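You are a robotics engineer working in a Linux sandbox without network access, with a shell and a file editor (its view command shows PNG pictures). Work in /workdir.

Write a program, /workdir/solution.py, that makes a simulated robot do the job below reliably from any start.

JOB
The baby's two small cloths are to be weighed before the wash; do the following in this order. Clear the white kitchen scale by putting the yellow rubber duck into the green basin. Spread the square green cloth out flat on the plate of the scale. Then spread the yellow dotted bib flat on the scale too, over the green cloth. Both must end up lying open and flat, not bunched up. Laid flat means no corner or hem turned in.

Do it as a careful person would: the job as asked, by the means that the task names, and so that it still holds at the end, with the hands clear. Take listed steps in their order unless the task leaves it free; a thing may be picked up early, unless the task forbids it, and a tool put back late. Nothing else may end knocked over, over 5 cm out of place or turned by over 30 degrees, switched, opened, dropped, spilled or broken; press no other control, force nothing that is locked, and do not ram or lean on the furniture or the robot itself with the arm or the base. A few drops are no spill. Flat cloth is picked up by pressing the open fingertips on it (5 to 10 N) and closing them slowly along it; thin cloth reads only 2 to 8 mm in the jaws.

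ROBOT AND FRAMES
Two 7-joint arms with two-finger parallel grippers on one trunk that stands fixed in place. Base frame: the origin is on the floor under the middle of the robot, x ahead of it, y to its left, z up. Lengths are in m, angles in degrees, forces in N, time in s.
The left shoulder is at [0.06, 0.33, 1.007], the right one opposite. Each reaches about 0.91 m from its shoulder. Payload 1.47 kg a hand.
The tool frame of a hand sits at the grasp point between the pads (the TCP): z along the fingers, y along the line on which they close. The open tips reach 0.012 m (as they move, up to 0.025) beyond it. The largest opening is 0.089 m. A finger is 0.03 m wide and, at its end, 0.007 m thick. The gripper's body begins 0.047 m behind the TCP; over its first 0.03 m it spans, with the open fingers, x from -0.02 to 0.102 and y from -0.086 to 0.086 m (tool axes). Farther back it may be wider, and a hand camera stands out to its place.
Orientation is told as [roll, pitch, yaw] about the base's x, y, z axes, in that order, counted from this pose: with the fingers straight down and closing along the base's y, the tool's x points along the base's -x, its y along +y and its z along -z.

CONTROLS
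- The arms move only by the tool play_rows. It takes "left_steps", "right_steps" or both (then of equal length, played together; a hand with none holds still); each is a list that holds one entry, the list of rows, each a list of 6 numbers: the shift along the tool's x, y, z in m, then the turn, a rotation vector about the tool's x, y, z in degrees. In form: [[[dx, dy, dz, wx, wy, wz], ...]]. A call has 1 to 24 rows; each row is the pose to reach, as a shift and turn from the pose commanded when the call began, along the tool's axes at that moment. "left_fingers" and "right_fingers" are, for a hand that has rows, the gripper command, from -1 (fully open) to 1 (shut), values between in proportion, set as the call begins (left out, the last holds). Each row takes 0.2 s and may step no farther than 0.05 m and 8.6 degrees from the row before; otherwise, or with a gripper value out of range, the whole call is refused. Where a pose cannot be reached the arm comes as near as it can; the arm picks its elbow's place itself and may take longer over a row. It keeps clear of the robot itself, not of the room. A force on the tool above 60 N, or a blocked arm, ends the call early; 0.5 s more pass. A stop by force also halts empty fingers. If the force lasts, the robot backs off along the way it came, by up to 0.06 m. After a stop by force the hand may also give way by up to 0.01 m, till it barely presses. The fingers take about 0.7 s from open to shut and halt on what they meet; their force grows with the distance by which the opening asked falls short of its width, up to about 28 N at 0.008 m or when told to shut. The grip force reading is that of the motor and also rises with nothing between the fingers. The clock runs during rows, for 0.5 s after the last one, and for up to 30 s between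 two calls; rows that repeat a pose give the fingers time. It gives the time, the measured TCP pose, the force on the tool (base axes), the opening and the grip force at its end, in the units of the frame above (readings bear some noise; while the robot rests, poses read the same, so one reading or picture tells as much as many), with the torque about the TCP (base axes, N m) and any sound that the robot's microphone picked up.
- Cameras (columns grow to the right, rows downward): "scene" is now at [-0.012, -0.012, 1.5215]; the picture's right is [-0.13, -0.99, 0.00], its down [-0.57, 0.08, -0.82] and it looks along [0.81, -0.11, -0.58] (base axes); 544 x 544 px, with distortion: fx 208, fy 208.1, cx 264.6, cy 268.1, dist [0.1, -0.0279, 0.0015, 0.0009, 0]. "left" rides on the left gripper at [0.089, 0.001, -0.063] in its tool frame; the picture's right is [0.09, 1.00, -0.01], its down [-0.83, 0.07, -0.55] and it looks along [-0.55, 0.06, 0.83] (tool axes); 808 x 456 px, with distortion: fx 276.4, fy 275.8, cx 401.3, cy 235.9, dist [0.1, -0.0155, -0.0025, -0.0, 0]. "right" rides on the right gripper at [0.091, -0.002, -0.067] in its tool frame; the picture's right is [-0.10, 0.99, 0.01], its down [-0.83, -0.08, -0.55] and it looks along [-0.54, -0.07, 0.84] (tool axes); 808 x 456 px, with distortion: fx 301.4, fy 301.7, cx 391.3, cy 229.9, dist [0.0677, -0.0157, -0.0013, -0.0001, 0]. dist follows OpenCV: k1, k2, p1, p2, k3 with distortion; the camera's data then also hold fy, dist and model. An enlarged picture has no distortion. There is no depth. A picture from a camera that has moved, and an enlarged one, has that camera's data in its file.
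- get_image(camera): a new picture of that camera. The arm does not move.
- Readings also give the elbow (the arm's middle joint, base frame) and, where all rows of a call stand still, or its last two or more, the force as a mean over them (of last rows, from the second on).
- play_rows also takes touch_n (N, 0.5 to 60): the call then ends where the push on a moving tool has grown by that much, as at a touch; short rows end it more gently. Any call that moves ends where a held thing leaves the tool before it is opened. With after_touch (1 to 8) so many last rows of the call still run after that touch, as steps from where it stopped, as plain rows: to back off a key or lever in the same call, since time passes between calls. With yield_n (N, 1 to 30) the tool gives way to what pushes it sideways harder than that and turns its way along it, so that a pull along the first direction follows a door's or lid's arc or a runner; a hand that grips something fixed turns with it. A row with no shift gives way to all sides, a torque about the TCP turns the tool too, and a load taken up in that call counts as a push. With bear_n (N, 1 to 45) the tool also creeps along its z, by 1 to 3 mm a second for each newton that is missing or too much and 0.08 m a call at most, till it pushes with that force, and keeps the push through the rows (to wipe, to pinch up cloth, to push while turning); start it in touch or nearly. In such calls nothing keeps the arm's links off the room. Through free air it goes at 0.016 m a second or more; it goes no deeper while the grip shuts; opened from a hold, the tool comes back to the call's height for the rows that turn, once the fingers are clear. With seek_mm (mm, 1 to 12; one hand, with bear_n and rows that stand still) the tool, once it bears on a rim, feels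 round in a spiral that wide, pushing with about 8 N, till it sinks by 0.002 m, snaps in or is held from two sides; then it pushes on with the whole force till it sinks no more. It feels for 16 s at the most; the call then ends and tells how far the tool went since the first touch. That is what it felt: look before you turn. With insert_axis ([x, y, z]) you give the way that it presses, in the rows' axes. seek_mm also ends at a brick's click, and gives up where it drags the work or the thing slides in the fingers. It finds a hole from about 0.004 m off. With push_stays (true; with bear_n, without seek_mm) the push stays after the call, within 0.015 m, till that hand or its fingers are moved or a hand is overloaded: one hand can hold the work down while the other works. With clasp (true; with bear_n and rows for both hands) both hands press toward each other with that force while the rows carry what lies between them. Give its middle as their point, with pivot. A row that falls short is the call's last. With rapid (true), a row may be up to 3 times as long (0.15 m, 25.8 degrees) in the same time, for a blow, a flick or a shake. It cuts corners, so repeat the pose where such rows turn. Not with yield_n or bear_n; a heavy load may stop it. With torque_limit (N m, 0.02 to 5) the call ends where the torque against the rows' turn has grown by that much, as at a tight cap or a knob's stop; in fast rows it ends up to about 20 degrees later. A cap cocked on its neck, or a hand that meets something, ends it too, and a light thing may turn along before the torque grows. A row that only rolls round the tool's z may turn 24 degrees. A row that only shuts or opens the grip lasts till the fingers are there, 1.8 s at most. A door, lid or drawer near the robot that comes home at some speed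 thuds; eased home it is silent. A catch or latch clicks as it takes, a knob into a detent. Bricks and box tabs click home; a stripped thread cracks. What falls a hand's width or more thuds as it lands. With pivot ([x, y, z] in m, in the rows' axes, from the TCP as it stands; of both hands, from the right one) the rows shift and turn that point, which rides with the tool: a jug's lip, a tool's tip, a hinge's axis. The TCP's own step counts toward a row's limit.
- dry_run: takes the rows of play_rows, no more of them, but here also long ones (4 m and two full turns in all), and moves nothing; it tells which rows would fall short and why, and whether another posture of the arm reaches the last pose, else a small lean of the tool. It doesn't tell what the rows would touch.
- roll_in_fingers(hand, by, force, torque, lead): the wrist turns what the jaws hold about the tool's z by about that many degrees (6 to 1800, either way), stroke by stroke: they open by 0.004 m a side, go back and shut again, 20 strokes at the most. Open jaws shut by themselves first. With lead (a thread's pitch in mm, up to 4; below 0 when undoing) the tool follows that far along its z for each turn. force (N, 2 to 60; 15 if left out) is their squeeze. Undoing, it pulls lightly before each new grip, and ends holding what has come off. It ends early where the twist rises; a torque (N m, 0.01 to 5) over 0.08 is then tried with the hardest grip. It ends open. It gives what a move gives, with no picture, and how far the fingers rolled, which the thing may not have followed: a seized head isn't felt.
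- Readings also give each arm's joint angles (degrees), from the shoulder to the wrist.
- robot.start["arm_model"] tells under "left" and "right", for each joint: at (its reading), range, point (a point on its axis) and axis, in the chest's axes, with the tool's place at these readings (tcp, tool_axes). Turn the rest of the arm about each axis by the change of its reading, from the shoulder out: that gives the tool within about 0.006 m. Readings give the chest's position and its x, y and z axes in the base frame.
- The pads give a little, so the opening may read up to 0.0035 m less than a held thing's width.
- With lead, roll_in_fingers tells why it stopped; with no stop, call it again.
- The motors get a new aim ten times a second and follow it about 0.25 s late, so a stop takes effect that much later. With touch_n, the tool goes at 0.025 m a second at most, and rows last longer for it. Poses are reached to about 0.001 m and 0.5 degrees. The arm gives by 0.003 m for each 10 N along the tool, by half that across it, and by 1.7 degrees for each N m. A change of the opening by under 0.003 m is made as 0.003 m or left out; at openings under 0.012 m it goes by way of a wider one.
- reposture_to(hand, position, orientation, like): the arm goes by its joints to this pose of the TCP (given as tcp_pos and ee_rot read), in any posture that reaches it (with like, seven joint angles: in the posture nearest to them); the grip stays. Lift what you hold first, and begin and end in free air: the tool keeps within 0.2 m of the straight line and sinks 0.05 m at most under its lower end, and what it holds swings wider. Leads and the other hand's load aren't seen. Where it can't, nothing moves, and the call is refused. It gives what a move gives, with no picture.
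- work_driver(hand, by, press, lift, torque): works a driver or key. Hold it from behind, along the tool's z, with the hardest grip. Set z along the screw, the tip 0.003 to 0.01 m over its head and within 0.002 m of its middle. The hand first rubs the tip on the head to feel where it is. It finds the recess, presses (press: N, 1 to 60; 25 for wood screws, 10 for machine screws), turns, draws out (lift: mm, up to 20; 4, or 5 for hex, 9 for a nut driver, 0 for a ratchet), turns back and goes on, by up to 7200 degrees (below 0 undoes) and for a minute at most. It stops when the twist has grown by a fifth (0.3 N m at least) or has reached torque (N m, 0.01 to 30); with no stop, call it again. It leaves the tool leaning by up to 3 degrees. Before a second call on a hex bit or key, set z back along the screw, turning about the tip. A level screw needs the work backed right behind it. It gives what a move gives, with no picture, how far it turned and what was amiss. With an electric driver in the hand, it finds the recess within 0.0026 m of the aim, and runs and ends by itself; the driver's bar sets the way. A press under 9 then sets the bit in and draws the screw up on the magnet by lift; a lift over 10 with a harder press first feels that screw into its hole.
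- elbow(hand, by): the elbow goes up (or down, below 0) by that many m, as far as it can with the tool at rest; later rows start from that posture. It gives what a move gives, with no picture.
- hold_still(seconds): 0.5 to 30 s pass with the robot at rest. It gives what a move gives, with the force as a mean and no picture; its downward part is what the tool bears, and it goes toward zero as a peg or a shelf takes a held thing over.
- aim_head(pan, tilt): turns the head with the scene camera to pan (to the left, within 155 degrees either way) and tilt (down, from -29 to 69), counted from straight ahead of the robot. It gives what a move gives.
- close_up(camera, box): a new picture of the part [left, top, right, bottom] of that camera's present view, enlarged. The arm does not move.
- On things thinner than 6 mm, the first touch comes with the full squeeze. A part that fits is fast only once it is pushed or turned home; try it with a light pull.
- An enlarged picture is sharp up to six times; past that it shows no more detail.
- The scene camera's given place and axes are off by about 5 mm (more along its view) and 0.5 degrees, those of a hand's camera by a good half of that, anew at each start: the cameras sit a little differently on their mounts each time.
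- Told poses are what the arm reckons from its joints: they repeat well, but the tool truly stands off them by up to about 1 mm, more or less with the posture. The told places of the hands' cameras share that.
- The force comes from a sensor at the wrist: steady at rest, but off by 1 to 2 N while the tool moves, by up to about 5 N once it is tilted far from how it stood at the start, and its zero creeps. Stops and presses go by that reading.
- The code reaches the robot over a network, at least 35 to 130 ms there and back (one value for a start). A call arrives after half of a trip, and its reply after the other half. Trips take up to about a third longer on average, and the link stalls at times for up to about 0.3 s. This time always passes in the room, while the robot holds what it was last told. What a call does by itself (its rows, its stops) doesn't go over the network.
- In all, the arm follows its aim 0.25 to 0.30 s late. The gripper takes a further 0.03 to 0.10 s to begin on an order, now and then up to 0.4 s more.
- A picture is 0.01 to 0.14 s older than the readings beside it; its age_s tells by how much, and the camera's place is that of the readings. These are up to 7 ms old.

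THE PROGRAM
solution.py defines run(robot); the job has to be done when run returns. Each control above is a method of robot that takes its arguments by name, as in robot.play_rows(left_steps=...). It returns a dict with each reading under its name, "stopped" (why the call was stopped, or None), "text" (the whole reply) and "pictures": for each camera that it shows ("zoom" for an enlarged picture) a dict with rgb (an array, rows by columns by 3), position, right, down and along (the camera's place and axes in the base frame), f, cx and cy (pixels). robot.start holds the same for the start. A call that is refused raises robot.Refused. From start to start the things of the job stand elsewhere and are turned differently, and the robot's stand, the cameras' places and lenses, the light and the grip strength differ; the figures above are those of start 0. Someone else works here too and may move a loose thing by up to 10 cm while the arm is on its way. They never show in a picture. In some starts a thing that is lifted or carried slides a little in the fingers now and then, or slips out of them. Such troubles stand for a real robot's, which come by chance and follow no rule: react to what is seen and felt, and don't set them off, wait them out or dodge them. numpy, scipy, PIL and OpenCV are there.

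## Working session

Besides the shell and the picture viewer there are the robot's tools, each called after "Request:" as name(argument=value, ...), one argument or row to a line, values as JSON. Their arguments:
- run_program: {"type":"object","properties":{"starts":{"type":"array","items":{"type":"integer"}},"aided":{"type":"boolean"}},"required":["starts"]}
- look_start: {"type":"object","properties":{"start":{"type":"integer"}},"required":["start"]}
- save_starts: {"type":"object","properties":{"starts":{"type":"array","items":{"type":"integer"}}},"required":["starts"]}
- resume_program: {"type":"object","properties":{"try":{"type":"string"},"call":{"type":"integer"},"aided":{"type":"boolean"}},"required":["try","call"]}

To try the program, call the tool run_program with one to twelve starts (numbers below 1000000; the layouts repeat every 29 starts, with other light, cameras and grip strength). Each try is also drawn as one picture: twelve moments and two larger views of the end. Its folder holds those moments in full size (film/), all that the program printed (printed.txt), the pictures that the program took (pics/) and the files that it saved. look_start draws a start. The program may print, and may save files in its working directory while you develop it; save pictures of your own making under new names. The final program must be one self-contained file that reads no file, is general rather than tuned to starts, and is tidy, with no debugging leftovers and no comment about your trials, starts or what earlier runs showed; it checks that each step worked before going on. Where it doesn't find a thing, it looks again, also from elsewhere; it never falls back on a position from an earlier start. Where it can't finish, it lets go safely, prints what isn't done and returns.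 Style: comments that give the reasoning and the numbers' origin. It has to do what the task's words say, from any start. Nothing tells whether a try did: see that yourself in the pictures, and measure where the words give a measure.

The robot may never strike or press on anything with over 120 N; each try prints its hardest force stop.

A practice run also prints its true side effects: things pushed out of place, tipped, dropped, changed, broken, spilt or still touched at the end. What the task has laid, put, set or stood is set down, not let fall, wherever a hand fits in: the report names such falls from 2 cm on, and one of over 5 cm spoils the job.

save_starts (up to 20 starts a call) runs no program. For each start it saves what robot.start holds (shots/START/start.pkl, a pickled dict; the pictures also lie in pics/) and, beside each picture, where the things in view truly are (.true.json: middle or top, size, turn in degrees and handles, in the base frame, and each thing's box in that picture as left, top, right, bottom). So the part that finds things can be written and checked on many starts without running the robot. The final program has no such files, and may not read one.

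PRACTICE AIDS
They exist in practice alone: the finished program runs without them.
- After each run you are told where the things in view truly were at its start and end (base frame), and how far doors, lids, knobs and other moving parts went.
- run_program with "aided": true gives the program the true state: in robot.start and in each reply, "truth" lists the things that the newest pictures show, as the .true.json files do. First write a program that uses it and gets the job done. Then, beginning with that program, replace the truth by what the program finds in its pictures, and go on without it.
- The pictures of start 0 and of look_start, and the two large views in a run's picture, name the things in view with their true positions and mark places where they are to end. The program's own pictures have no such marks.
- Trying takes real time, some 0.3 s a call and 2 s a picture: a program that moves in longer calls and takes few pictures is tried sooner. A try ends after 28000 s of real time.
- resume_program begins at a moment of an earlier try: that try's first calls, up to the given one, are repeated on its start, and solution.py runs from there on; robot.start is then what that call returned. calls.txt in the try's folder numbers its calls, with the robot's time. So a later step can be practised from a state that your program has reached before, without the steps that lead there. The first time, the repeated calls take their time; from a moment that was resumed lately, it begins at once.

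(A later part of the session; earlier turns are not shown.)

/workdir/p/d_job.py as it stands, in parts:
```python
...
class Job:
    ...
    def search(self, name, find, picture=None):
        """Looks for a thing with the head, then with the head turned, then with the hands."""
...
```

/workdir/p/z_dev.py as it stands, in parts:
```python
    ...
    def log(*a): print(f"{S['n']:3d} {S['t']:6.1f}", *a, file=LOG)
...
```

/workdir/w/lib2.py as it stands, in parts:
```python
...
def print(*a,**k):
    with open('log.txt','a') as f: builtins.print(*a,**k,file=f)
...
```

View /workdir/w/o.png

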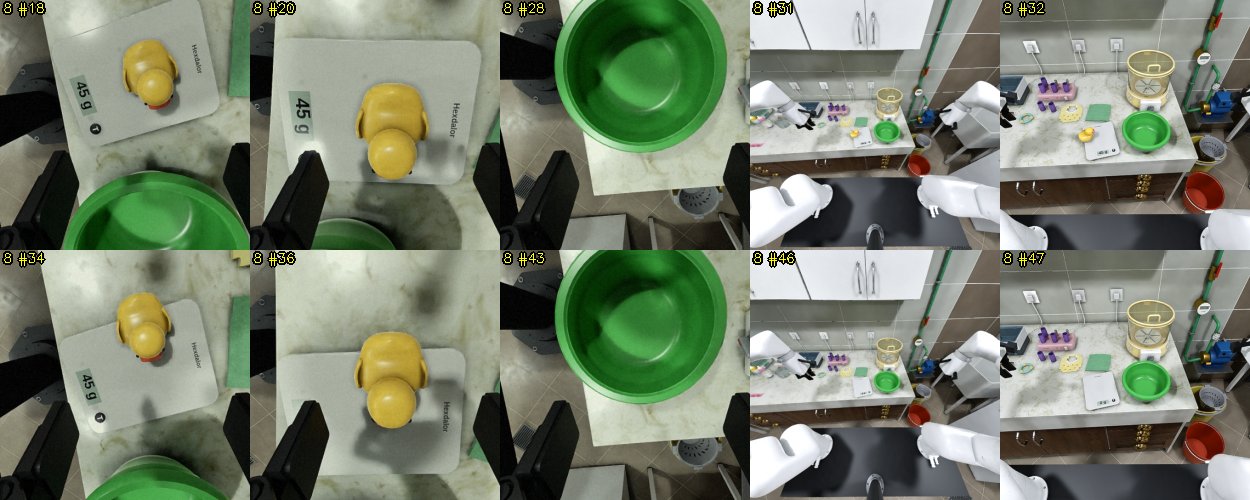

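```bash
cd /workdir && grep -h "out of reach" runs/01[12]_*/log.txt | cut -c1-260; grep -h -o "sound.*" runs/012_*/log.txt | sort | uniq -c; python3 - <<'E'
import pickle,glob,re,numpy as np
d=pickle.load(open('shots/0/start.pkl','rb'))['arm_model']
for h in('left','right'):
    m=d[h]; J=m['joints'] if 'joints' in m else m
    print(h,[j['range'] for j in J] if isinstance(J,list) else J['range'])
    A=np.array([eval(re.search(r'\[(-?\d+, ){6}-?\d+\]',l)[0]) for f in glob.glob('runs/012_*/log.txt') for l in open(f) if f' . {h[0]} ' in l])
    print(A.min(0),A.max(0))
E
grep -h -B3 "put_duck_in_basin right -> True" runs/012_*/log.txt | grep stopped | cut -c1-100 | head -4; grep -h -B2 "take_duck.*None" runs/012_start{7,11,15}/log.txt runs/011_start3/log.txt | grep duck | cut -c1-100
```

```text
 48   82.5    . l 20 [0.6694, 0.0138, 0.895] [0.3, 3.9, 90.3] [-0.3, 0.6, -0.7] 0.006 5.2  left hand out of reach, approached as far as the arm can: row 11 (row 11: joint 1 at its end (1 is at the shoulder); short by 0.013 m and 0.0 degrees)
left [[-175.0, 175.0], [-116.0, 118.0], [-175.0, 175.0], [-3.0, 181.0], [-175.0, 175.0], [-95.0, 178.0], [-175.0, 175.0]]
[  -5  -52 -145   41  -33   32 -168] [160  69  11 137  59 111 -33]
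right [[-175.0, 175.0], [-116.0, 118.0], [-175.0, 175.0], [-3.0, 181.0], [-175.0, 175.0], [-95.0, 178.0], [-175.0, 175.0]]
[ -10  -47 -123   61  -23   29 -129] [145  60  18 136  59  84 -54]
 27   43.1    . r 23 [0.5833, -0.1203, 0.8073] [0.2, 17.8, -95.7] [0.7, 0.5, 0.7] 0.0643 28.1 [33, 2
 27   42.7    . r 23 [0.5244, -0.1916, 0.809] [0.0, 18.0, -65.3] [-0.2, -0.4, 1.0] 0.064 22.9 [35, 2
 35   58.0    . r 23 [0.5936, -0.1489, 0.7978] [0.2, 18.0, -78.3] [0.2, 0.3, 0.1] 0.0628 28.0 [23, 3
 27   43.8    . r 23 [0.4923, -0.3394, 0.7906] [-0.2, 18.1, -94.0] [0.4, 0.4, 0.5] 0.0639 25.9 [103,
 20   28.2 find_duck [0.523 0.046 0.826] -> ([0.476 0.072 0.826],58.46) 
 20   28.2 take_duck [0.523 0.046 0.824] -> None 
 20   30.6 find_duck [0.563 0.074 0.813] -> ([0.500 0.090 0.813],74.96) 
 20   30.6 take_duck [0.563 0.074 0.806] -> None 
 20   27.1 find_duck [0.516 0.148 0.813] -> ([0.464 0.131 0.813],81.11) 
 20   27.1 take_duck [0.516 0.148 0.806] -> None 
 20   29.2 find_duck [0.507 -0.002 0.809] -> ([0.445 -0.019 0.809],88.54) 
 20   29.2 take_duck [0.507 -0.002 0.804] -> None 
```

```bash
cd /workdir && cat mk.sh && wc -l p/*.py && cat p/a_geom.py p/c_arm.py
```

```text
#!/bin/sh
# mk.sh [dev [extra.py]]
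cat p/a_geom.py p/b_find.py p/c_arm.py p/d_job.py > solution.py
[ -n "$1" ] && cat p/z_dev.py $2 >> solution.py
python3 -c "import solution" && wc -l solution.py
  120 p/a_geom.py
  285 p/b_find.py
  122 p/c_arm.py
  406 p/d_job.py
   51 p/z_dev.py
  984 total
"""Clears the kitchen scale, then spreads the green cloth and the bib on it.

The head camera tells roughly where things are, a hand camera measures them from close by, and
heights come from touch.  The right hand moves the duck and the left hand the cloths.  A cloth
is pinched along the middle of one edge, so that it hangs like a curtain, and is laid down hem
first.  Every step is looked at afterwards and done again if it has not worked.

Lengths are in m, angles in degrees and forces in N, in the base frame unless said otherwise.
"""
import itertools

import cv2
import numpy as np
from scipy import ndimage, optimize
from scipy.spatial.transform import Rotation

UP = np.array([0.0, 0.0, 1.0])
FINGERS_DOWN = np.diag([-1.0, 1.0, -1.0])     # tool axes at roll = pitch = yaw = 0
SIDE = {'left': 1, 'right': -1}


class Unfinished(Exception):
    """A step cannot be completed; the message says what is amiss."""


# --------------------------------------------------------------------------- geometry

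def rot(axes, degrees):
    return Rotation.from_euler(axes, degrees, degrees=True).as_matrix()


def unit(heading):
    """The level unit vector with that heading."""
    return np.array([np.cos(np.radians(heading)), np.sin(np.radians(heading)), 0.0])


def heading_of(vector):
    return float(np.degrees(np.arctan2(vector[1], vector[0])))


def wrap(angle, period=360):
    return (angle + period / 2) % period - period / 2


def at_height(point, z):
    return np.array([point[0], point[1], z])


def apart(a, b):
    """Level distance between two points."""
    return float(np.hypot(a[0] - b[0], a[1] - b[1]))


# --------------------------------------------------------------------------- pictures

def project(picture, points):
    """Pixel (column, row) of base-frame points; far outside the picture for what is not in view."""
    offset = np.asarray(points, float) - picture['position']
    depth = np.maximum(offset @ picture['along'], 1e-3)
    x, y = offset @ picture['right'] / depth, offset @ picture['down'] / depth
    k1, k2, p1, p2, k3 = picture.get('dist', np.zeros(5))
    r2 = x * x + y * y
    gain = 1 + r2 * (k1 + r2 * (k2 + r2 * k3))
    u = x * gain + 2 * p1 * x * y + p2 * (r2 + 2 * x * x)
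    v = y * gain + p1 * (r2 + 2 * y * y) + 2 * p2 * x * y
    pixels = np.stack([picture['f'] * u + picture['cx'],
                       picture.get('fy', picture['f']) * v + picture['cy']], -1)
    pixels[r2 > 2.6] = -1000      # past the picture's corners the lens polynomial folds back
    return pixels


def rays(picture, pixels):
    """Base-frame directions of the lines of sight through those pixels."""
    lens = np.array([[picture['f'], 0, picture['cx']],
                     [0, picture.get('fy', picture['f']), picture['cy']], [0, 0, 1]], float)
    dist = np.asarray(picture.get('dist', np.zeros(5)), float)
    xy = cv2.undistortPoints(np.asarray(pixels, float).reshape(-1, 1, 2), lens, dist)[:, 0]
    return xy[:, :1] * picture['right'] + xy[:, 1:] * picture['down'] + picture['along']


class TopView:
    """A picture redrawn on the level plane through `centre`: rows run along x, columns along y."""

    def __init__(self, picture, centre, half_size, step):
        half_x, half_y = np.broadcast_to(half_size, 2)
        self.picture, self.step = picture, step
        self.origin = np.array([centre[0] - half_x, centre[1] - half_y, centre[2]])
        rows, columns = np.mgrid[:int(2 * half_x / step) + 1, :int(2 * half_y / step) + 1]
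        self.points = self.place(rows, columns)
        pixels = project(picture, self.points).astype(np.float32)
        height, width = picture['rgb'].shape[:2]
        self.seen = ((pixels >= 0) & (pixels <= [width - 1, height - 1])).all(-1)
        self.rgb = cv2.remap(np.asarray(picture['rgb'], np.float32), pixels, None,
                             cv2.INTER_LINEAR, borderMode=cv2.BORDER_REPLICATE)

    def place(self, rows, columns):
        return self.origin + self.step * np.stack([rows, columns, np.zeros_like(rows)], -1)

    def sample(self, layer, points):
        """Values of a layer of this view under base-frame points."""
        cells = (np.asarray(points)[..., :2] - self.origin[:2]) / self.step
        return ndimage.map_coordinates(np.asarray(layer, np.float32), np.moveaxis(cells, -1, 0),
                                       order=1, mode='nearest')

    def white(self):
        """The colour of the near-white counter, which fills most of any view: the light's cast."""
        pixels = self.rgb[self.seen]
        pixels = pixels[pixels.min(-1) >= 0.7 * np.percentile(pixels.min(-1), 90)]
        return np.median(pixels[pixels.min(-1) >= np.median(pixels.min(-1))], axis=0)

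    def colours(self):
        """Hue, saturation and brightness against the counter's white; black where unseen."""
        return colours(self.rgb * self.seen[..., None], self.white())


def colours(rgb, white):
    smooth = cv2.GaussianBlur(np.asarray(rgb, np.float32), (0, 0), 0.8)     # against the grain
    return cv2.split(cv2.cvtColor((smooth / white).astype(np.float32), cv2.COLOR_RGB2HSV))


# --------------------------------------------------------------------------- the arms

TIP_REACH = 0.024        # the nearly shut fingertips end this far beyond the TCP

# Points on the gripper's skin in tool axes: fingers, their linkages, the camera and the wrist.
HAND_SKIN = np.array(
    [(x, y, z) for x in (-0.015, 0.015) for y in (-0.05, 0, 0.05) for z in (0.015, -0.02)]
    + [(x, y, z) for x in (-0.02, 0.02) for y in (-0.086, 0, 0.086) for z in (-0.047, -0.09)]
    + [(x, y, -0.047) for x in (0.05, 0.08, 0.107) for y in (-0.03, 0, 0.03)]
    + [(x, y, -0.11) for x in (-0.045, 0.045) for y in (-0.045, 0.045)])


class Arm:
    """One arm with its gripper and camera.  A pose is (TCP position, tool axes as columns)."""

    def __init__(self, robot, name):
        self.robot, self.name, self.side = robot, name, SIDE[name]
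        self.shoulder = np.array([0.06, 0.33 * self.side, 1.007])
        self.reply = robot.start
        self.shut = False
        self.camera_shift = 0.0

    @property
    def position(self):
        return np.array(self.reply[self.name + '_tcp_pos'])

    @property
    def axes(self):
        return rot('xyz', self.reply[self.name + '_ee_rot']) @ FINGERS_DOWN

    @property
    def opening(self):
        return self.reply[self.name + '_grip_width']

    def attitude(self, heading, lean, roll=0):
        """Tool axes that close along `heading`, with the camera on the side of the other arm.

        `lean` tilts the hand about its closing line and so raises the camera; `roll` swings the
        fingers out along the heading, which adds reach."""
        return (rot('z', heading) @ rot('y', -roll) @ rot('z', 90 * self.side) @ rot('y', lean)
                @ FINGERS_DOWN)

    def reaches(self, pose):
        """From the arm's model: the wrist's last bend lies 0.247 behind the TCP and 0.076 to one
        side, and at most 0.649 from the shoulder; 0.01 is kept so that the elbow stays bent."""
        position, axes = pose
        wrist = position - 0.247 * axes[:, 2] - self.shoulder
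        along = wrist @ axes[:, 2]
        return np.hypot(along, np.sqrt(wrist @ wrist - along ** 2) - 0.076) < 0.639

    def pose_for(self, point, heading, lean, most_roll=40, own=(0, 0, TIP_REACH)):
        """The pose with least roll that puts the tool's point `own` at `point`, or None."""
        for roll in sorted(range(-most_roll, most_roll + 1), key=abs):
            axes = self.attitude(heading, lean, roll)
            pose = point - axes @ own, axes
            if self.reaches(pose):
                return pose
        return None

    def play(self, rows, opening=None, **options):
        if opening is not None:
            options[self.name + '_fingers'] = float(np.clip(1 - 2 * opening / 0.089, -1, 1))
            self.shut = opening == 0
        self.reply = self.robot.play_rows(**{self.name + '_steps': [rows]}, **options)
        return not self.reply['stopped']

    def follow(self, poses, step=0.04, **options):
        """Goes through the poses, `step` a row.  False if a touch or a lost load stopped it."""
        path = [(self.position, self.axes)]
        for pose in poses:
            if pose is None:
                raise Unfinished(f'the {self.name} hand cannot reach far enough')
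            position, axes = path[-1]
            shift, turn = pose[0] - position, Rotation.from_matrix(axes.T @ pose[1]).as_rotvec()
            count = 1 + int(max(np.linalg.norm(shift) / step, np.degrees(np.linalg.norm(turn)) / 8))
            path += [(position + share * shift, axes @ Rotation.from_rotvec(share * turn).as_matrix())
                     for share in np.arange(1, count + 1) / count]
        for first in range(0, len(path) - 1, 24):
            position, axes = path[first]
            rows = [np.r_[axes.T @ (p - position),
                          Rotation.from_matrix(axes.T @ a).as_rotvec(degrees=True)].tolist()
                    for p, a in path[first + 1:first + 25]]
            if not self.play(rows, **options):
                return False
        return True

    def go(self, *poses, **options):
        """A move through free air, which has to arrive."""
        self.follow(poses, **options)
        if np.linalg.norm(self.position - poses[-1][0]) > 0.03:
            raise Unfinished(f'the {self.name} arm did not get where it was sent')

    def shift(self, by, **options):
        return self.follow([(self.position + by, self.axes)], **options)

    def travel(self, pose, over, **options):
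        """Rises to the height `over`, if it is lower, crosses there and comes down to the pose."""
        corners = []
        for position, axes in (self.position, self.axes), pose:
            if position[2] < over:
                corner = at_height(position, over)
                while not self.reaches((corner, axes)):       # higher up, the reach is shorter
                    corner += 0.003 * unit(heading_of(self.shoulder - corner))
                corners.append((corner, axes))
        self.go(*corners, pose, **options)

    def touch_down(self, depth, force=2):
        """Lowers the hand by up to `depth`; True if it met something."""
        return not self.shift(-depth * UP, step=0.003, touch_n=force)

    def pressing(self, force):
        """Options for a move that keeps pushing straight down with that force."""
        return {'bear_n': force, 'insert_axis': (self.axes.T @ -UP).tolist()}

    def stay(self, rows=1, **options):
        return self.play([[0] * 6] * rows, **options)

    def picture(self):
        picture = self.robot.get_image(camera=self.name)['pictures'][self.name]
        return dict(picture, position=picture['position'] + self.camera_shift * self.axes[:, 1])
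```

```bash
cd /workdir && cat p/b_find.py
```

```text
# --------------------------------------------------------------------------- finding things

# Nominal sizes of the things; the real ones differ by a few percent.
BASIN_RADIUS, BASIN_HEIGHT = 0.118, 0.094
DUCK_HEIGHT = 0.071
SCALE_LENGTH, SCALE_WIDTH, SCALE_HEIGHT = 0.204, 0.158, 0.017
PLATE_AHEAD = 0.017                  # the plate's middle lies this far beyond the scale's
BUTTON = (-0.080, -0.052)            # the tare button, along and across from the scale's middle
DISPLAY = (0.021, 0.055)             # its size; it lies beside the button, on the middle line


def is_green(hue, saturation, value):
    return (hue > 95) & (hue < 175) & (saturation > 0.17) & (value > 0.17)


def is_yellow(hue, saturation, value):
    return (hue > 12) & (hue < 72) & (saturation > 0.19) & (value > 0.3)


def is_duck_yellow(hue, saturation, value):
    """The rubber is saturated (over 0.55 but for its highlights); the bib stays under 0.5."""
    return is_yellow(hue, saturation, value) & (saturation > 0.52)


def disc(radius):
    size = 2 * max(1, int(round(radius))) + 1
    return cv2.getStructuringElement(cv2.MORPH_ELLIPSE, (size, size))


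def blobs(view, mask, speck=0.003):
    """The connected parts of a mask, without specks and threads of less than that radius."""
    clean = cv2.morphologyEx(mask.astype(np.uint8), cv2.MORPH_OPEN, disc(speck / view.step))
    count, labels, stats, _ = cv2.connectedComponentsWithStats(clean)
    return [labels == k for k in range(1, count) if stats[k, -1] * view.step ** 2 > 0.0004]


def grown(view, mask, by):
    return cv2.dilate(mask.astype(np.uint8), disc(by / view.step)) > 0


def area(view, mask):
    return mask.sum() * view.step ** 2


def sweep_counter(first, second):
    """Height of the plane on which two pictures, taken some way apart, agree best."""
    def texture(picture, z):
        view = TopView(picture, (0.65, 0.1, z), (0.3, 0.5), 0.004)
        detail = view.rgb - cv2.GaussianBlur(view.rgb, (0, 0), 3)
        energy = cv2.GaussianBlur((detail ** 2).sum(-1), (0, 0), 4)
        return detail / np.sqrt(energy + 1e-4)[..., None], view.seen

    def agreement(z):
        (a, a_seen), (b, b_seen) = (texture(picture, z) for picture in pair)
        return (a * b).sum(-1)[a_seen & b_seen].mean()

    pair = [dict(p, rgb=cv2.GaussianBlur(np.log(p['rgb'] + np.float32(10)), (0, 0), 1))
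            for p in (first, second)]
    rough = max(np.arange(0.64, 0.90, 0.008), key=agreement)
    return float(max(rough + np.arange(-0.006, 0.007, 0.002), key=agreement))


class Basin:
    """The basin: a cone whose foot is 0.62 as wide as its rim."""

    def __init__(self, foot, radius):
        self.foot, self.radius = foot, radius
        self.height = BASIN_HEIGHT * radius / BASIN_RADIUS

    def contains(self, points, margin):
        up = (points[..., 2] - self.foot[2]) / self.height
        radius = self.radius * np.clip(0.62 + 0.45 * up, 0, 1)       # the lip is upright
        out = np.linalg.norm((points - self.foot)[..., :2], axis=-1)
        return (out < radius + margin) & (up < 1 + margin / self.height)

    def hides(self, view):
        """The part of a top view that shows the basin."""
        eye = np.asarray(view.picture['position'])
        shares = (eye[2] - self.foot[2] - np.linspace(0, self.height, 6)) / (eye[2] - view.origin[2])
        return np.any([self.contains(eye + share * (view.points - eye), 0.008) for share in shares], 0)


def find_basin(picture, near, counter, half_size=0.25):
    """The basin, by the circle of its green rim, or None.  Part of the rim may be hidden."""
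    view = TopView(picture, at_height(near, counter + BASIN_HEIGHT), half_size, 0.002)
    green = (is_green(*view.colours()) - 0.5 * view.seen).astype(np.float32)
    distance = view.step * np.hypot(*np.mgrid[-72:73, -72:73])
    best, found = 0.4, None              # at least that share of the circle has to show
    for radius in np.arange(0.88, 1.13, 0.016) * BASIN_RADIUS:
        inside, outside = (abs(distance - radius + side * 0.004) < 0.003 for side in (1, -1))
        ring = (inside / inside.sum() - outside / outside.sum()).astype(np.float32)
        score = cv2.filter2D(green, -1, ring, borderType=cv2.BORDER_CONSTANT)
        if score.max() > best:
            middle = view.points.reshape(-1, 3)[score.argmax()]
            best, found = score.max(), Basin(at_height(middle, counter), radius)
    return found


def find_duck(picture, near, half_size, step=0.002):
    """Middle and long axis of the duck's outline on the plane through `near`, or None."""
    view = TopView(picture, near, half_size, step)
    hue, saturation, value = view.colours()
    # Brass knobs and yellow things on the floor have neither counter nor basin around them.
    backdrop = ((saturation < 0.2) & (value > 0.35)) | is_green(hue, saturation, value)
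    best, found = 0.0, None
    for blob in blobs(view, is_duck_yellow(hue, saturation, value), 0.005):
        glossy = grown(view, blob, 0.012) & is_yellow(hue, saturation, value) & (saturation > 0.3)
        blob = ndimage.binary_fill_holes(blob | glossy)
        around = grown(view, blob, 0.02) & ~blob & view.seen
        if not 0.0015 < area(view, blob) < 0.009 or backdrop[around].mean() < 0.4:
            continue
        score = np.median(saturation[blob]) * min(np.median(value[blob]), 0.8)
        if score > best:
            points = view.points[blob]
            axis = np.linalg.eigh(np.cov(points[:, :2].T))[1][:, 1]
            best, found = score, (points.mean(0), heading_of(axis))
    return found


class Scale:
    """The kitchen scale: middle of its top, heading from display to plate, and relative size."""

    def __init__(self, middle, heading, size):
        self.middle, self.heading, self.size = middle, heading, size
        self.plate = middle + size * PLATE_AHEAD * unit(heading)

    def distance(self, points):
        """How far points lie outside its outline; below 0 on it."""
        own = ((points - self.middle) @ rot('z', self.heading))[..., :2]
        return (abs(own) - self.size * np.array([SCALE_LENGTH, SCALE_WIDTH]) / 2).max(-1)


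def find_scale(picture, near, counter):
    """The scale, or None.

    White on white, its edges are faint, so the black tare button is found first; then the
    outlines of the body and the display are swung about it till they lie on straight edges."""
    view = TopView(picture, at_height(near, counter + SCALE_HEIGHT), 0.25, 0.001)
    light = cv2.GaussianBlur(np.log(view.rgb.mean(-1) + 10), (0, 0), 1.2)
    slope = np.gradient(light)
    distance = np.hypot(*np.mgrid[-14:15, -14:15])
    ring = (abs(distance - 13) < 0.8).astype(np.uint8)
    spot = cv2.erode(light, ring) - cv2.filter2D(light, -1, (distance < 7) / (distance < 7).sum())
    peaks = (spot > 0.3) & (spot == cv2.dilate(spot, disc(10))) & view.seen
    run = np.linspace(-0.38, 0.38, 40)[:, None]      # the straight part of a side

    def middle_of(button, heading, size):
        return button - size * (BUTTON[0] * unit(heading) + BUTTON[1] * unit(heading + 90))

    def edge_score(middle, heading, sides):
        score = 0.0
        for k in range(4):
            out, along = unit(heading + 90 * k), unit(heading + 90 * k + 90)
            side = middle + out * sides[k % 2] / 2 + along * sides[1 - k % 2] * run
            across = sum(out[i] * view.sample(slope[i], side) for i in (0, 1))
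            score += np.sqrt(abs(np.clip(across, -0.06, 0.06).mean())) / 4     # faint ones count too
        return score

    best, found = 0.3, None              # eight sharp edges would score 0.49
    for button in view.points[peaks][np.argsort(-spot[peaks])[:3]]:
        def cost(v):      # heading, size in percent, and the button's shift in mm
            heading, size = v[0], v[1] / 100
            middle = middle_of(button + [v[2] / 1000, v[3] / 1000, 0], heading, size)
            return (4e-4 * (v[2] ** 2 + v[3] ** 2)
                    - edge_score(middle, heading, size * np.array([SCALE_LENGTH, SCALE_WIDTH]))
                    - edge_score(middle + size * BUTTON[0] * unit(heading), heading, size * np.array(DISPLAY)))

        start = min(((h, s, 0, 0) for h in range(-45, 56) for s in np.arange(91, 110, 1.5)), key=cost)
        fit = optimize.minimize(cost, start, method='Nelder-Mead', options={
            'initial_simplex': start + np.eye(5, 4), 'xatol': 0.1, 'fatol': 1e-4})
        if -fit.fun > best:
            heading, size, dx, dy = fit.x / [1, 100, 1000, 1000]
            best, found = -fit.fun, Scale(middle_of(button + [dx, dy, 0], heading, size), heading, size)
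    return found


def camera_shift(picture, position, axes):
    """How far a hand camera truly stands from its told place along the fingers' closing line.

    The gap between the black fingers is centred on the tool, so it has to look so when it is
    drawn on the plane of their rear edges (half of the finger's 0.03 width behind the TCP)."""
    along, across = np.meshgrid(np.arange(0.006, 0.016, 0.001), np.arange(0, 0.03, 0.00025),
                                indexing='ij')
    gaps = []
    for side in (1, -1):
        points = position + np.stack([np.full_like(along, -0.015), side * across, along], -1) @ axes.T
        grey = cv2.remap(picture['rgb'].max(-1), project(picture, points).astype(np.float32), None,
                         cv2.INTER_LINEAR).mean(0)
        gaps.append(across[0, np.argmax(grey < grey.min() + 0.3 * np.ptp(grey))])
    return float(np.clip((gaps[1] - gaps[0]) / 2, -0.007, 0.007))


class Cloth:
    """One of the cloths.  Its outline is learnt at first sight, where it lies open."""

    def __init__(self, name, hue, least_chroma, nominal_area):
        self.name, self.nominal_area = name, nominal_area
        self.hue, self.least_chroma = hue, least_chroma
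        self.outline = None       # in its own frame
        self.size = None          # extent along its own x and y
        self.place = None         # where it was last seen or put

    def mask(self, view, basin):
        """Where the cloth shows in a view, with its holes filled, or None."""
        hue, saturation, value = view.colours()
        chroma = saturation * value         # changes the least between light and shadow
        chroma *= (abs(hue - self.hue) < 38) & ~basin.hides(view)
        centre = view.points.mean((0, 1))
        best, found = np.inf, None
        for core in blobs(view, chroma > self.least_chroma, 0.004):
            if np.median(saturation[core]) > 0.56:      # the duck
                continue
            # The edge is where the colour has halved, which also sheds the marble's veins and
            # warm shadows.  The brightest parts are washed out, so less is asked of them.
            least = np.where(value > np.median(value[core]), 0.35, 0.55) * np.median(chroma[core])
            coloured = ndimage.binary_fill_holes(chroma > least)
            whole = max(blobs(view, coloured), key=lambda part: (part & core).sum(), default=core)
            share = area(view, whole) / self.nominal_area
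            cost = abs(np.log(share)) + apart(view.points[whole].mean(0), centre) / 0.2
            if 0.2 < share < 1.6 and cost < best:
                best, found = cost, whole
        return found

    def learn(self, view, mask):
        # All edges, the bib's stepped ones too, run along two axes: average their direction.
        slope = np.gradient(cv2.GaussianBlur(mask.astype(np.float32), (0, 0), 1.5))
        normal = slope[0] + 1j * slope[1]
        heading = np.degrees(np.angle((normal ** 4).sum())) / 4
        contour = cv2.findContours(mask.astype(np.uint8), cv2.RETR_EXTERNAL, cv2.CHAIN_APPROX_NONE)[0][0]
        own = (view.place(contour[:, 0, 1], contour[:, 0, 0]) @ rot('z', heading)) * [1, 1, 0]
        low, high = np.percentile(own, [6, 94], axis=0)       # past the ripples of the hems
        self.outline, self.size = own - (low + high) / 2, (high - low)[:2]

    def fit(self, view, mask):
        """Middle and heading of the learnt outline where it hugs the mask best.

        A folded cloth fills only part of it, so the outline's border counts the most."""
        filled = mask.astype(np.float32)
        half = int(0.11 / view.step)

        def match(heading):
            cells = (self.outline @ rot('z', heading).T)[:, 1::-1] / view.step + half
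            inside = cv2.fillPoly(np.zeros((2 * half + 1,) * 2, np.uint8), [cells.round().astype(np.int32)], 1)
            depth = cv2.distanceTransform(inside, cv2.DIST_L2, 3) * view.step
            weight = np.where(inside, 4 + 3 * np.exp(-depth / 0.004), 0).astype(np.float32)
            score = cv2.filter2D(filled, -1, weight, borderType=cv2.BORDER_CONSTANT)
            return score.max(), heading, score.argmax()

        rough = max(map(match, range(-180, 180, 5)))[1]
        _, heading, cell = max(map(match, range(rough - 4, rough + 5)))
        return view.points.reshape(-1, 3)[cell], heading


class Edge:
    """A side of a cloth as it lies now."""

    def __init__(self, point, inward, length, gap):
        self.point = point        # on the cloth's border, halfway along this side
        self.inward = inward      # heading from there across the cloth
        self.length = length      # of the open cloth, along that heading
        self.gap = gap            # how far, on average, this side falls short of the open outline


class Sighting:
    """How a cloth lies, from its mask in a top view."""

    def __init__(self, cloth, view, mask):
        self.middle, heading = cloth.fit(view, mask)
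        self.points = view.points[mask]
        self.centroid = self.points.mean(0)
        border = self.middle + cloth.outline @ rot('z', heading).T
        gaps = view.sample(ndimage.distance_transform_edt(~mask) * view.step, border)
        self.worst_gap = float(gaps.max())
        self.edges = []
        for k in range(4):
            inward, length = wrap(heading + 90 * k), cloth.size[k % 2]
            along, across, _ = ((self.points - self.middle) @ rot('z', inward)).T
            line = np.clip(0, across.min() + 0.02, across.max() - 0.02)
            start = np.median([along[abs(across - line - strip) < 0.002].min(initial=length / 2)
                               for strip in np.linspace(-0.012, 0.012, 7)])
            point = self.middle + start * unit(inward) + line * unit(inward + 90)
            side = cloth.outline @ unit(90 * k) < 0.025 - length / 2
            self.edges.append(Edge(point, inward, length, float(gaps[side].mean())))
```

```bash
cd /workdir && sed -n 1,330p p/d_job.py
```

```text
# --------------------------------------------------------------------------- the job

WIDE_OPEN = 0.089
CLOTH_THICKNESS = 0.005
DUCK_GRIP_HEIGHT = 0.034     # the pads span the widest part of the body, the palm clears the head
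FLAT_GAP = 0.010             # open cloth fills its outline to within this; a turned corner does not
ON_TARGET = 0.018            # about the margin of the scale's top around a cloth

# (opening, push, leans to try).  A nearly upright hand pinches with its fingers' whole width, and
# 0.026 gathers a pleat that keeps the edge straight.  The light pinch takes only a top layer.
FIRM_PINCH = (0.026, 7, (0, 4, 8, 12), -0.001, None, 0.016)
LIGHT_PINCH = (0.018, 3, (10, 14), -0.001, None, 0.016)


class Job:
    def __init__(self, robot):
        self.robot = robot
        self.left, self.right = self.arms = Arm(robot, 'left'), Arm(robot, 'right')
        self.green = Cloth('green cloth', hue=135, least_chroma=0.10, nominal_area=0.018)
        self.bib = Cloth('bib', hue=45, least_chroma=0.17, nominal_area=0.016)
        self.counter = self.basin = self.scale = None
        self.busy = None          # the arm that is out over the work
        self.to_do = ['put the duck into the basin', 'spread the green cloth on the scale',
                      'spread the bib over the green cloth']

    # ---- moving about and looking

    def travel(self, arm, pose, **options):
        """One arm at a time works, and it crosses 0.15 over the counter, well over the basin."""
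        if self.busy not in (None, arm):
            self.park(self.busy)
        self.busy = arm
        arm.travel(pose, self.counter + 0.15, **options)

    def park(self, arm):
        """Beside the work and out of the head camera's way."""
        arm.travel((np.array([0.40, 0.42 * arm.side, self.counter + 0.27]), arm.attitude(0, 15)),
                   self.counter + 0.18)
        if self.busy is arm:
            self.busy = None

    def look_down(self, arm, point, distance=0.25):
        """A hand camera's picture from over the point.  The camera sits at (0.09, 0, -0.065) in
        the tool, and 21 degrees off the tool's axis lies halfway between fingers and frame."""
        sight = np.array([0.09, 0, -0.065]) + distance * rot('y', -21) @ UP
        pose = (arm.pose_for(point, 0, 21, 15, own=sight) or arm.pose_for(point, 0, 30, 50, own=sight))
        if pose is None:
            raise Unfinished('a thing lies beyond the reach of the arms')
        self.travel(arm, pose, opening=WIDE_OPEN)
        return arm.picture()

    def head_picture(self, pan=0):
        """The counter within the arms' reach, enlarged, with the hands out of the way."""
        if self.busy:
            self.park(self.busy)
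        self.robot.aim_head(pan=pan, tilt=48)
        whole = self.robot.get_image(camera='scene')['pictures']['scene']
        corners = np.array([(x, y, self.counter) for x in (0.33, 1.0) for y in (-0.55, 0.55)])
        pixels = project(whole, corners @ rot('z', pan).T).clip(0, len(whole['rgb']) - 1)
        box = [int(v) for v in (*pixels.min(0), *pixels.max(0))]
        return self.robot.close_up(camera='scene', box=box)['pictures']['zoom']

    def counter_view(self, picture):
        return TopView(picture, (0.68, 0.05, self.counter), (0.38, 0.62), 0.003)

    def search(self, name, find, picture=None):
        """Looks for a thing with the head, then with the head turned, then with the hands."""
        looks = [lambda: picture or self.head_picture()]
        looks += [lambda pan=pan: self.head_picture(pan) for pan in (20, -20)]
        looks += [lambda arm=arm, y=y: self.look_down(arm, np.array([0.62, y, self.counter]), 0.38)
                  for arm, y in ((self.left, 0.25), (self.left, 0.05), (self.right, -0.15))]
        for look in looks:
            found = find(look())
            if found is not None:
                return found
        raise Unfinished(f'the {name} is nowhere to be seen')

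    def search_duck(self, picture=None):
        middle = (0.66, 0.05, self.counter + 0.05)
        return self.search('duck', lambda p: find_duck(p, middle, (0.36, 0.6), 0.003), picture)[0]

    def search_cloth(self, cloth, picture=None):
        def find(picture):
            view = self.counter_view(picture)
            mask = cloth.mask(view, self.basin)
            return None if mask is None else view.points[mask].mean(0)

        cloth.place = self.search(cloth.name, find, picture)

    def measure_scale(self, near):
        """From 0.31 up and somewhat short of the plate, the picture takes in all of the scale."""
        for offset in (-0.03, -0.01, 0), (-0.05, -0.07, 0), (-0.03, 0.06, 0):
            point = at_height(near, self.counter + SCALE_HEIGHT) + offset
            scale = find_scale(self.look_down(self.left, point, 0.31), point, self.counter)
            if scale:
                self.scale = scale
                return
        raise Unfinished('the scale is nowhere to be seen')

    def ground(self, point):
        """Height of what a thing at that point lies on."""
        return self.counter + SCALE_HEIGHT * (self.scale.distance(point) < 0)

    def room(self, view, ignore=False):
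        """For each cell of a counter view, the distance to the nearest thing or edge."""
        _, saturation, value = view.colours()
        things = np.any(blobs(view, (saturation * value > 0.17) | (value < 0.35), 0.003), 0)
        # The counter's white front passes for 0.06 more top; the scale stands near the real edge.
        ahead = view.points[..., 0] - self.scale.middle[0]
        things |= grown(view, things & (ahead < -0.08), 0.06) | (ahead < -SCALE_LENGTH / 2)
        things |= self.scale.distance(view.points) < 0
        return ndimage.distance_transform_edt(~things | ignore) * view.step

    def free_spot(self, view, room, aside, radius):
        """The bare patch of that radius nearest to a point `aside` to the left of the plate."""
        points = view.points[room > radius]
        if not len(points):
            raise Unfinished('there is no free patch of counter')
        return points[np.linalg.norm(points - self.scale.plate - [0, aside, 0], axis=1).argmin()]

    def survey(self):
        """Finds the counter's height and the things, and checks the left camera's mounting."""
        first = self.left.picture()
        self.left.shift([0, 0.12, 0])
        self.counter = sweep_counter(first, self.left.picture())
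        for arm in self.arms:
            self.park(arm)
        picture = self.head_picture()
        self.basin = self.search(
            'basin', lambda p: find_basin(p, (0.66, 0), self.counter, (0.42, 0.65)), picture)
        for cloth in self.green, self.bib:
            self.search_cloth(cloth, picture)
        duck = self.search_duck(picture)
        self.measure_scale(duck)

        # The pictures give the counter to within 0.01; a touch gives it to a millimetre.
        view = self.counter_view(picture)
        spot = self.free_spot(view, self.room(view), 0.17, 0.07)
        self.travel(self.left, self.left.pose_for(spot + 0.03 * UP, 0, 4), opening=FIRM_PINCH[0])
        self.left.camera_shift = camera_shift(self.left.picture(), self.left.position, self.left.axes)
        if not self.left.touch_down(0.06):
            raise Unfinished('the counter is not where the pictures put it')
        self.counter = self.left.position[2] - TIP_REACH
        return duck

    # ---- the duck

    def measure_basin(self):
        """Looks into the basin; True if the duck is in it."""
        picture = self.look_down(self.right, self.basin.foot + BASIN_HEIGHT * UP)
        self.basin = self.search('basin', lambda p: find_basin(p, self.basin.foot, self.counter), picture)
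        duck = find_duck(picture, self.basin.foot + 0.04 * UP, 0.25)
        return duck is not None and apart(duck[0], self.basin.foot) < 0.7 * self.basin.radius

    def duck_grip(self, middle, axis):
        """A pose across the duck's body that is in reach and clear of the basin, or None."""
        point = at_height(middle, self.ground(middle) + DUCK_GRIP_HEIGHT)
        across = wrap(axis + 90, 180)
        for twist in 0, 20, -20, 40, -40:
            for lean in 18, 30, 42:
                for arm in self.right, self.left:
                    # 0.006 away from the camera: the pads' lower ends lie over the duck's middle.
                    pose = arm.pose_for(point, across + twist, lean, 25, own=(0.006, 0, 0.002))
                    way_in = [lift * UP for lift in (0, 0.03, 0.06)]
                    if pose and all(self.clears_basin((pose[0] + d, pose[1])) for d in way_in):
                        return arm, pose
        raise Unfinished('the duck lies where no hand can take it')

    def clears_basin(self, pose):
        return not self.basin.contains(pose[0] + HAND_SKIN @ pose[1].T, 0.004).any()

    def take_duck(self, near):
        """Returns the arm that holds the duck, or None.  Someone may move the duck, so it is looked
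        at from above, again just before the fingers pass it, and again before they shut."""
        def sight(picture):
            return find_duck(picture, at_height(near, self.ground(near) + 0.04), 0.2)

        def still_there():
            now = sight(arm.picture())
            return now is not None and apart(now[0], seen[0]) < 0.014

        seen = sight(self.look_down(self.right, at_height(near, self.ground(near)), 0.26))
        if seen is None or apart(seen[0], near) > 0.05:
            return None
        arm, (position, axes) = self.duck_grip(*seen)
        self.travel(arm, (position + 0.065 * UP, axes), opening=WIDE_OPEN, step=0.03)
        if not still_there():
            return None
        arm.follow([(position, axes)], step=0.005, touch_n=3)
        if arm.position[2] < position[2] + 0.012:
            arm.stay(opening=0)
            if arm.opening > 0.04:        # the body; the head alone is narrower
                return arm
            arm.stay(opening=WIDE_OPEN)
        arm.follow([(position + 0.08 * UP, axes)], step=0.02)
        return None

    def put_duck_in_basin(self, arm):
        """Carries the duck over the rim and stands it on the basin's floor.  False if it slipped out."""
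        def carry(point, **options):
            return arm.follow([(point, axes)], **options) and arm.opening > 0.02

        axes = arm.axes
        over = self.counter + self.basin.height + DUCK_GRIP_HEIGHT + 0.025
        if not (carry(at_height(arm.position, over), step=0.02)
                and carry(at_height(self.basin.foot, over), step=0.03)):
            return False
        self.basin = find_basin(arm.picture(), self.basin.foot, self.counter) or self.basin
        floor = self.basin.foot + (0.004 + DUCK_GRIP_HEIGHT) * UP
        if not carry(at_height(floor, over - 0.01), step=0.02):
            return False
        arm.follow([(floor - 0.01 * UP, axes)], step=0.005, touch_n=3)
        if arm.opening > 0.02 and arm.position[2] > floor[2] + 0.03:
            raise Unfinished('the hand met something on its way into the basin')
        arm.stay(opening=min(arm.opening + 0.018, WIDE_OPEN))
        return True

    def clear_scale(self, duck):
        self.measure_basin()
        for _ in range(8):
            arm = self.take_duck(duck)
            if arm:
                if not self.put_duck_in_basin(arm):
                    self.let_go(arm)
                if self.measure_basin():
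                    return
            duck = self.search_duck()
        raise Unfinished('the duck could not be held')

    # ---- the cloths

    def look_at(self, cloth):
        """How the cloth lies, seen from straight over it by the left hand."""
        for _ in range(4):
            point = at_height(cloth.place, self.bed(cloth, cloth.place) + CLOTH_THICKNESS / 2)
            view = TopView(self.look_down(self.left, point), point, 0.16, 0.001)
            mask = cloth.mask(view, self.basin)
            if mask is None:
                self.search_cloth(cloth)
                continue
            cloth.place = view.points[mask].mean(0)
            if apart(cloth.place, point) < 0.03:      # else frame or fingers may cut part of it off
                if cloth.outline is None:
                    cloth.learn(view, mask)
                return Sighting(cloth, view, mask)
        raise Unfinished(f'the {cloth.name} cannot be made out')

    def on_green(self, cloth, point):
        return cloth is self.bib and apart(point, self.green.place) < 0.07

    def bed(self, cloth, point):
        """Height of what the cloth lies on when it is at that point."""
        return self.ground(point) + CLOTH_THICKNESS * self.on_green(cloth, point)

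    def plan_lay(self, cloth, edge, goal, pinch):
        """(arm, pinch pose, lifting poses, laying poses) that take the cloth by this edge and
        spread it around `goal`, square to the scale; None if no hand can."""
        opening, _, leans, inset, tow, release = pinch
        inward = unit(edge.inward)
        while self.ground(edge.point) == self.counter and inset < 0.012 and min(
                self.scale.distance(edge.point + (inset - 0.013) * inward + s * unit(edge.inward + 90))
                for s in (-0.015, 0.015)) < 0:
            inset += 0.002       # ... unless its back would then land on the scale
        grip = at_height(edge.point + (inset + opening / 2) * inward, 0)
        grip[2] = self.ground(grip) + CLOTH_THICKNESS * self.on_green(cloth, cloth.place)
        hang = edge.length - inset - opening          # from the fingertips to the hem
        bed = self.bed(cloth, goal)
        high = max(bed, self.counter + SCALE_HEIGHT) + hang + 0.022
        if tow:
            high = self.counter + tow
            way = [(0.025, high - bed), (0.015 - hang + 1.3 * (high - bed - 0.04), high - bed)]
        else:
            way = [(0.012, high - bed), (0.008, hang + 0.012), (-0.025, hang - 0.015)]
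        way += [(0.015 - hang, 0.04), (-hang, release)]
        # Rising toward the cloth's middle peels it off instead of dragging it.
        lift = [grip + 0.005 * inward + 0.04 * UP, at_height(grip + min(0.05, 0.7 * (high - grip[2] - 0.04)) * inward, high)]
        turns = sorted((wrap(self.scale.heading + 90 * k - edge.inward) for k in range(4)), key=abs)
        for turn, lean, arm in itertools.product(turns[:3], leans, self.arms):
            # The hem lands first; then the hand backs away and down, so the cloth unrolls after it.
            ahead = unit(edge.inward + turn)
            hem = at_height(goal, bed) + ahead * edge.length / 2
            lay = [hem + ahead * along + UP * up for along, up in way]
            heading = wrap(edge.inward + turn / 2, 180) - turn / 2
            # With more than 4 degrees of roll the inner finger would miss the cloth.
            poses = ([arm.pose_for(grip, heading, lean, 4)]
                     + [arm.pose_for(point, heading, lean) for point in lift]
                     + [arm.pose_for(point, heading + turn, lean) for point in lay])
            if all(pose and self.clears_basin(pose) for pose in poses):
                return arm, poses[0], poses[1:4], poses[4:]
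        return None

    def lay(self, cloth, seen, plan, pinch):
        """Pinches, lifts and lays the cloth as planned.  False if it never got as far as laying."""
        arm, (position, axes), lifting, laying = plan
        opening, push = pinch[:2]
        self.travel(arm, (position + 0.03 * UP, axes), opening=opening, step=0.03)
        if not arm.touch_down(0.045):
            return False
        arm.stay(4, **arm.pressing(push))
        arm.stay(opening=0)
        held = arm.opening > 0.001 and arm.follow(lifting, step=0.013) and arm.opening > 0.001
        if held:
            arm.follow(laying, step=0.010)
        # Let go a finger's width over the bed, where the pleat has room to spring open.
        arm.stay(opening=0.042)
        arm.shift(0.04 * UP, step=0.02)
        return held

    def slide_nearer(self, cloth, aside):
        """Draws a cloth that lies beyond the reach of an upright hand to the left of the scale,
        with two fingertips pressed on it, along the two-legged way that keeps clearest of things."""
        seen, arm = self.look_at(cloth), self.left
        picture = self.head_picture()
        self.search_cloth(cloth, picture)
        error = at_height(seen.centroid - cloth.place, 0)       # of the head camera, hereabouts
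        view = self.counter_view(dict(picture, position=picture['position'] + error))
        itself = np.zeros(view.seen.shape, bool)
        itself[tuple(((seen.points - view.origin)[:, :2] / view.step).round().astype(int).T)] = True
        room = self.room(view, grown(view, itself, 0.009) & (self.scale.distance(view.points) > 0))
        start = at_height(seen.centroid, self.counter)
        goal = self.free_spot(view, room, aside, 0.095)
        body = seen.points[::37] - start

        def cost(via):
            way = np.r_[np.linspace(start, via, 12), np.linspace(via, goal, 12)]
            tight = np.exp(-view.sample(room, way[:, None] + body) / 0.005).sum(1)
            return tight.mean() + 3 * (apart(start, via) + apart(via, goal))

        via = min((start + [x, y, 0] for x in np.arange(-0.2, 0.04, 0.01)
                   for y in np.arange(-0.03, 0.25, 0.01)), key=cost)
```

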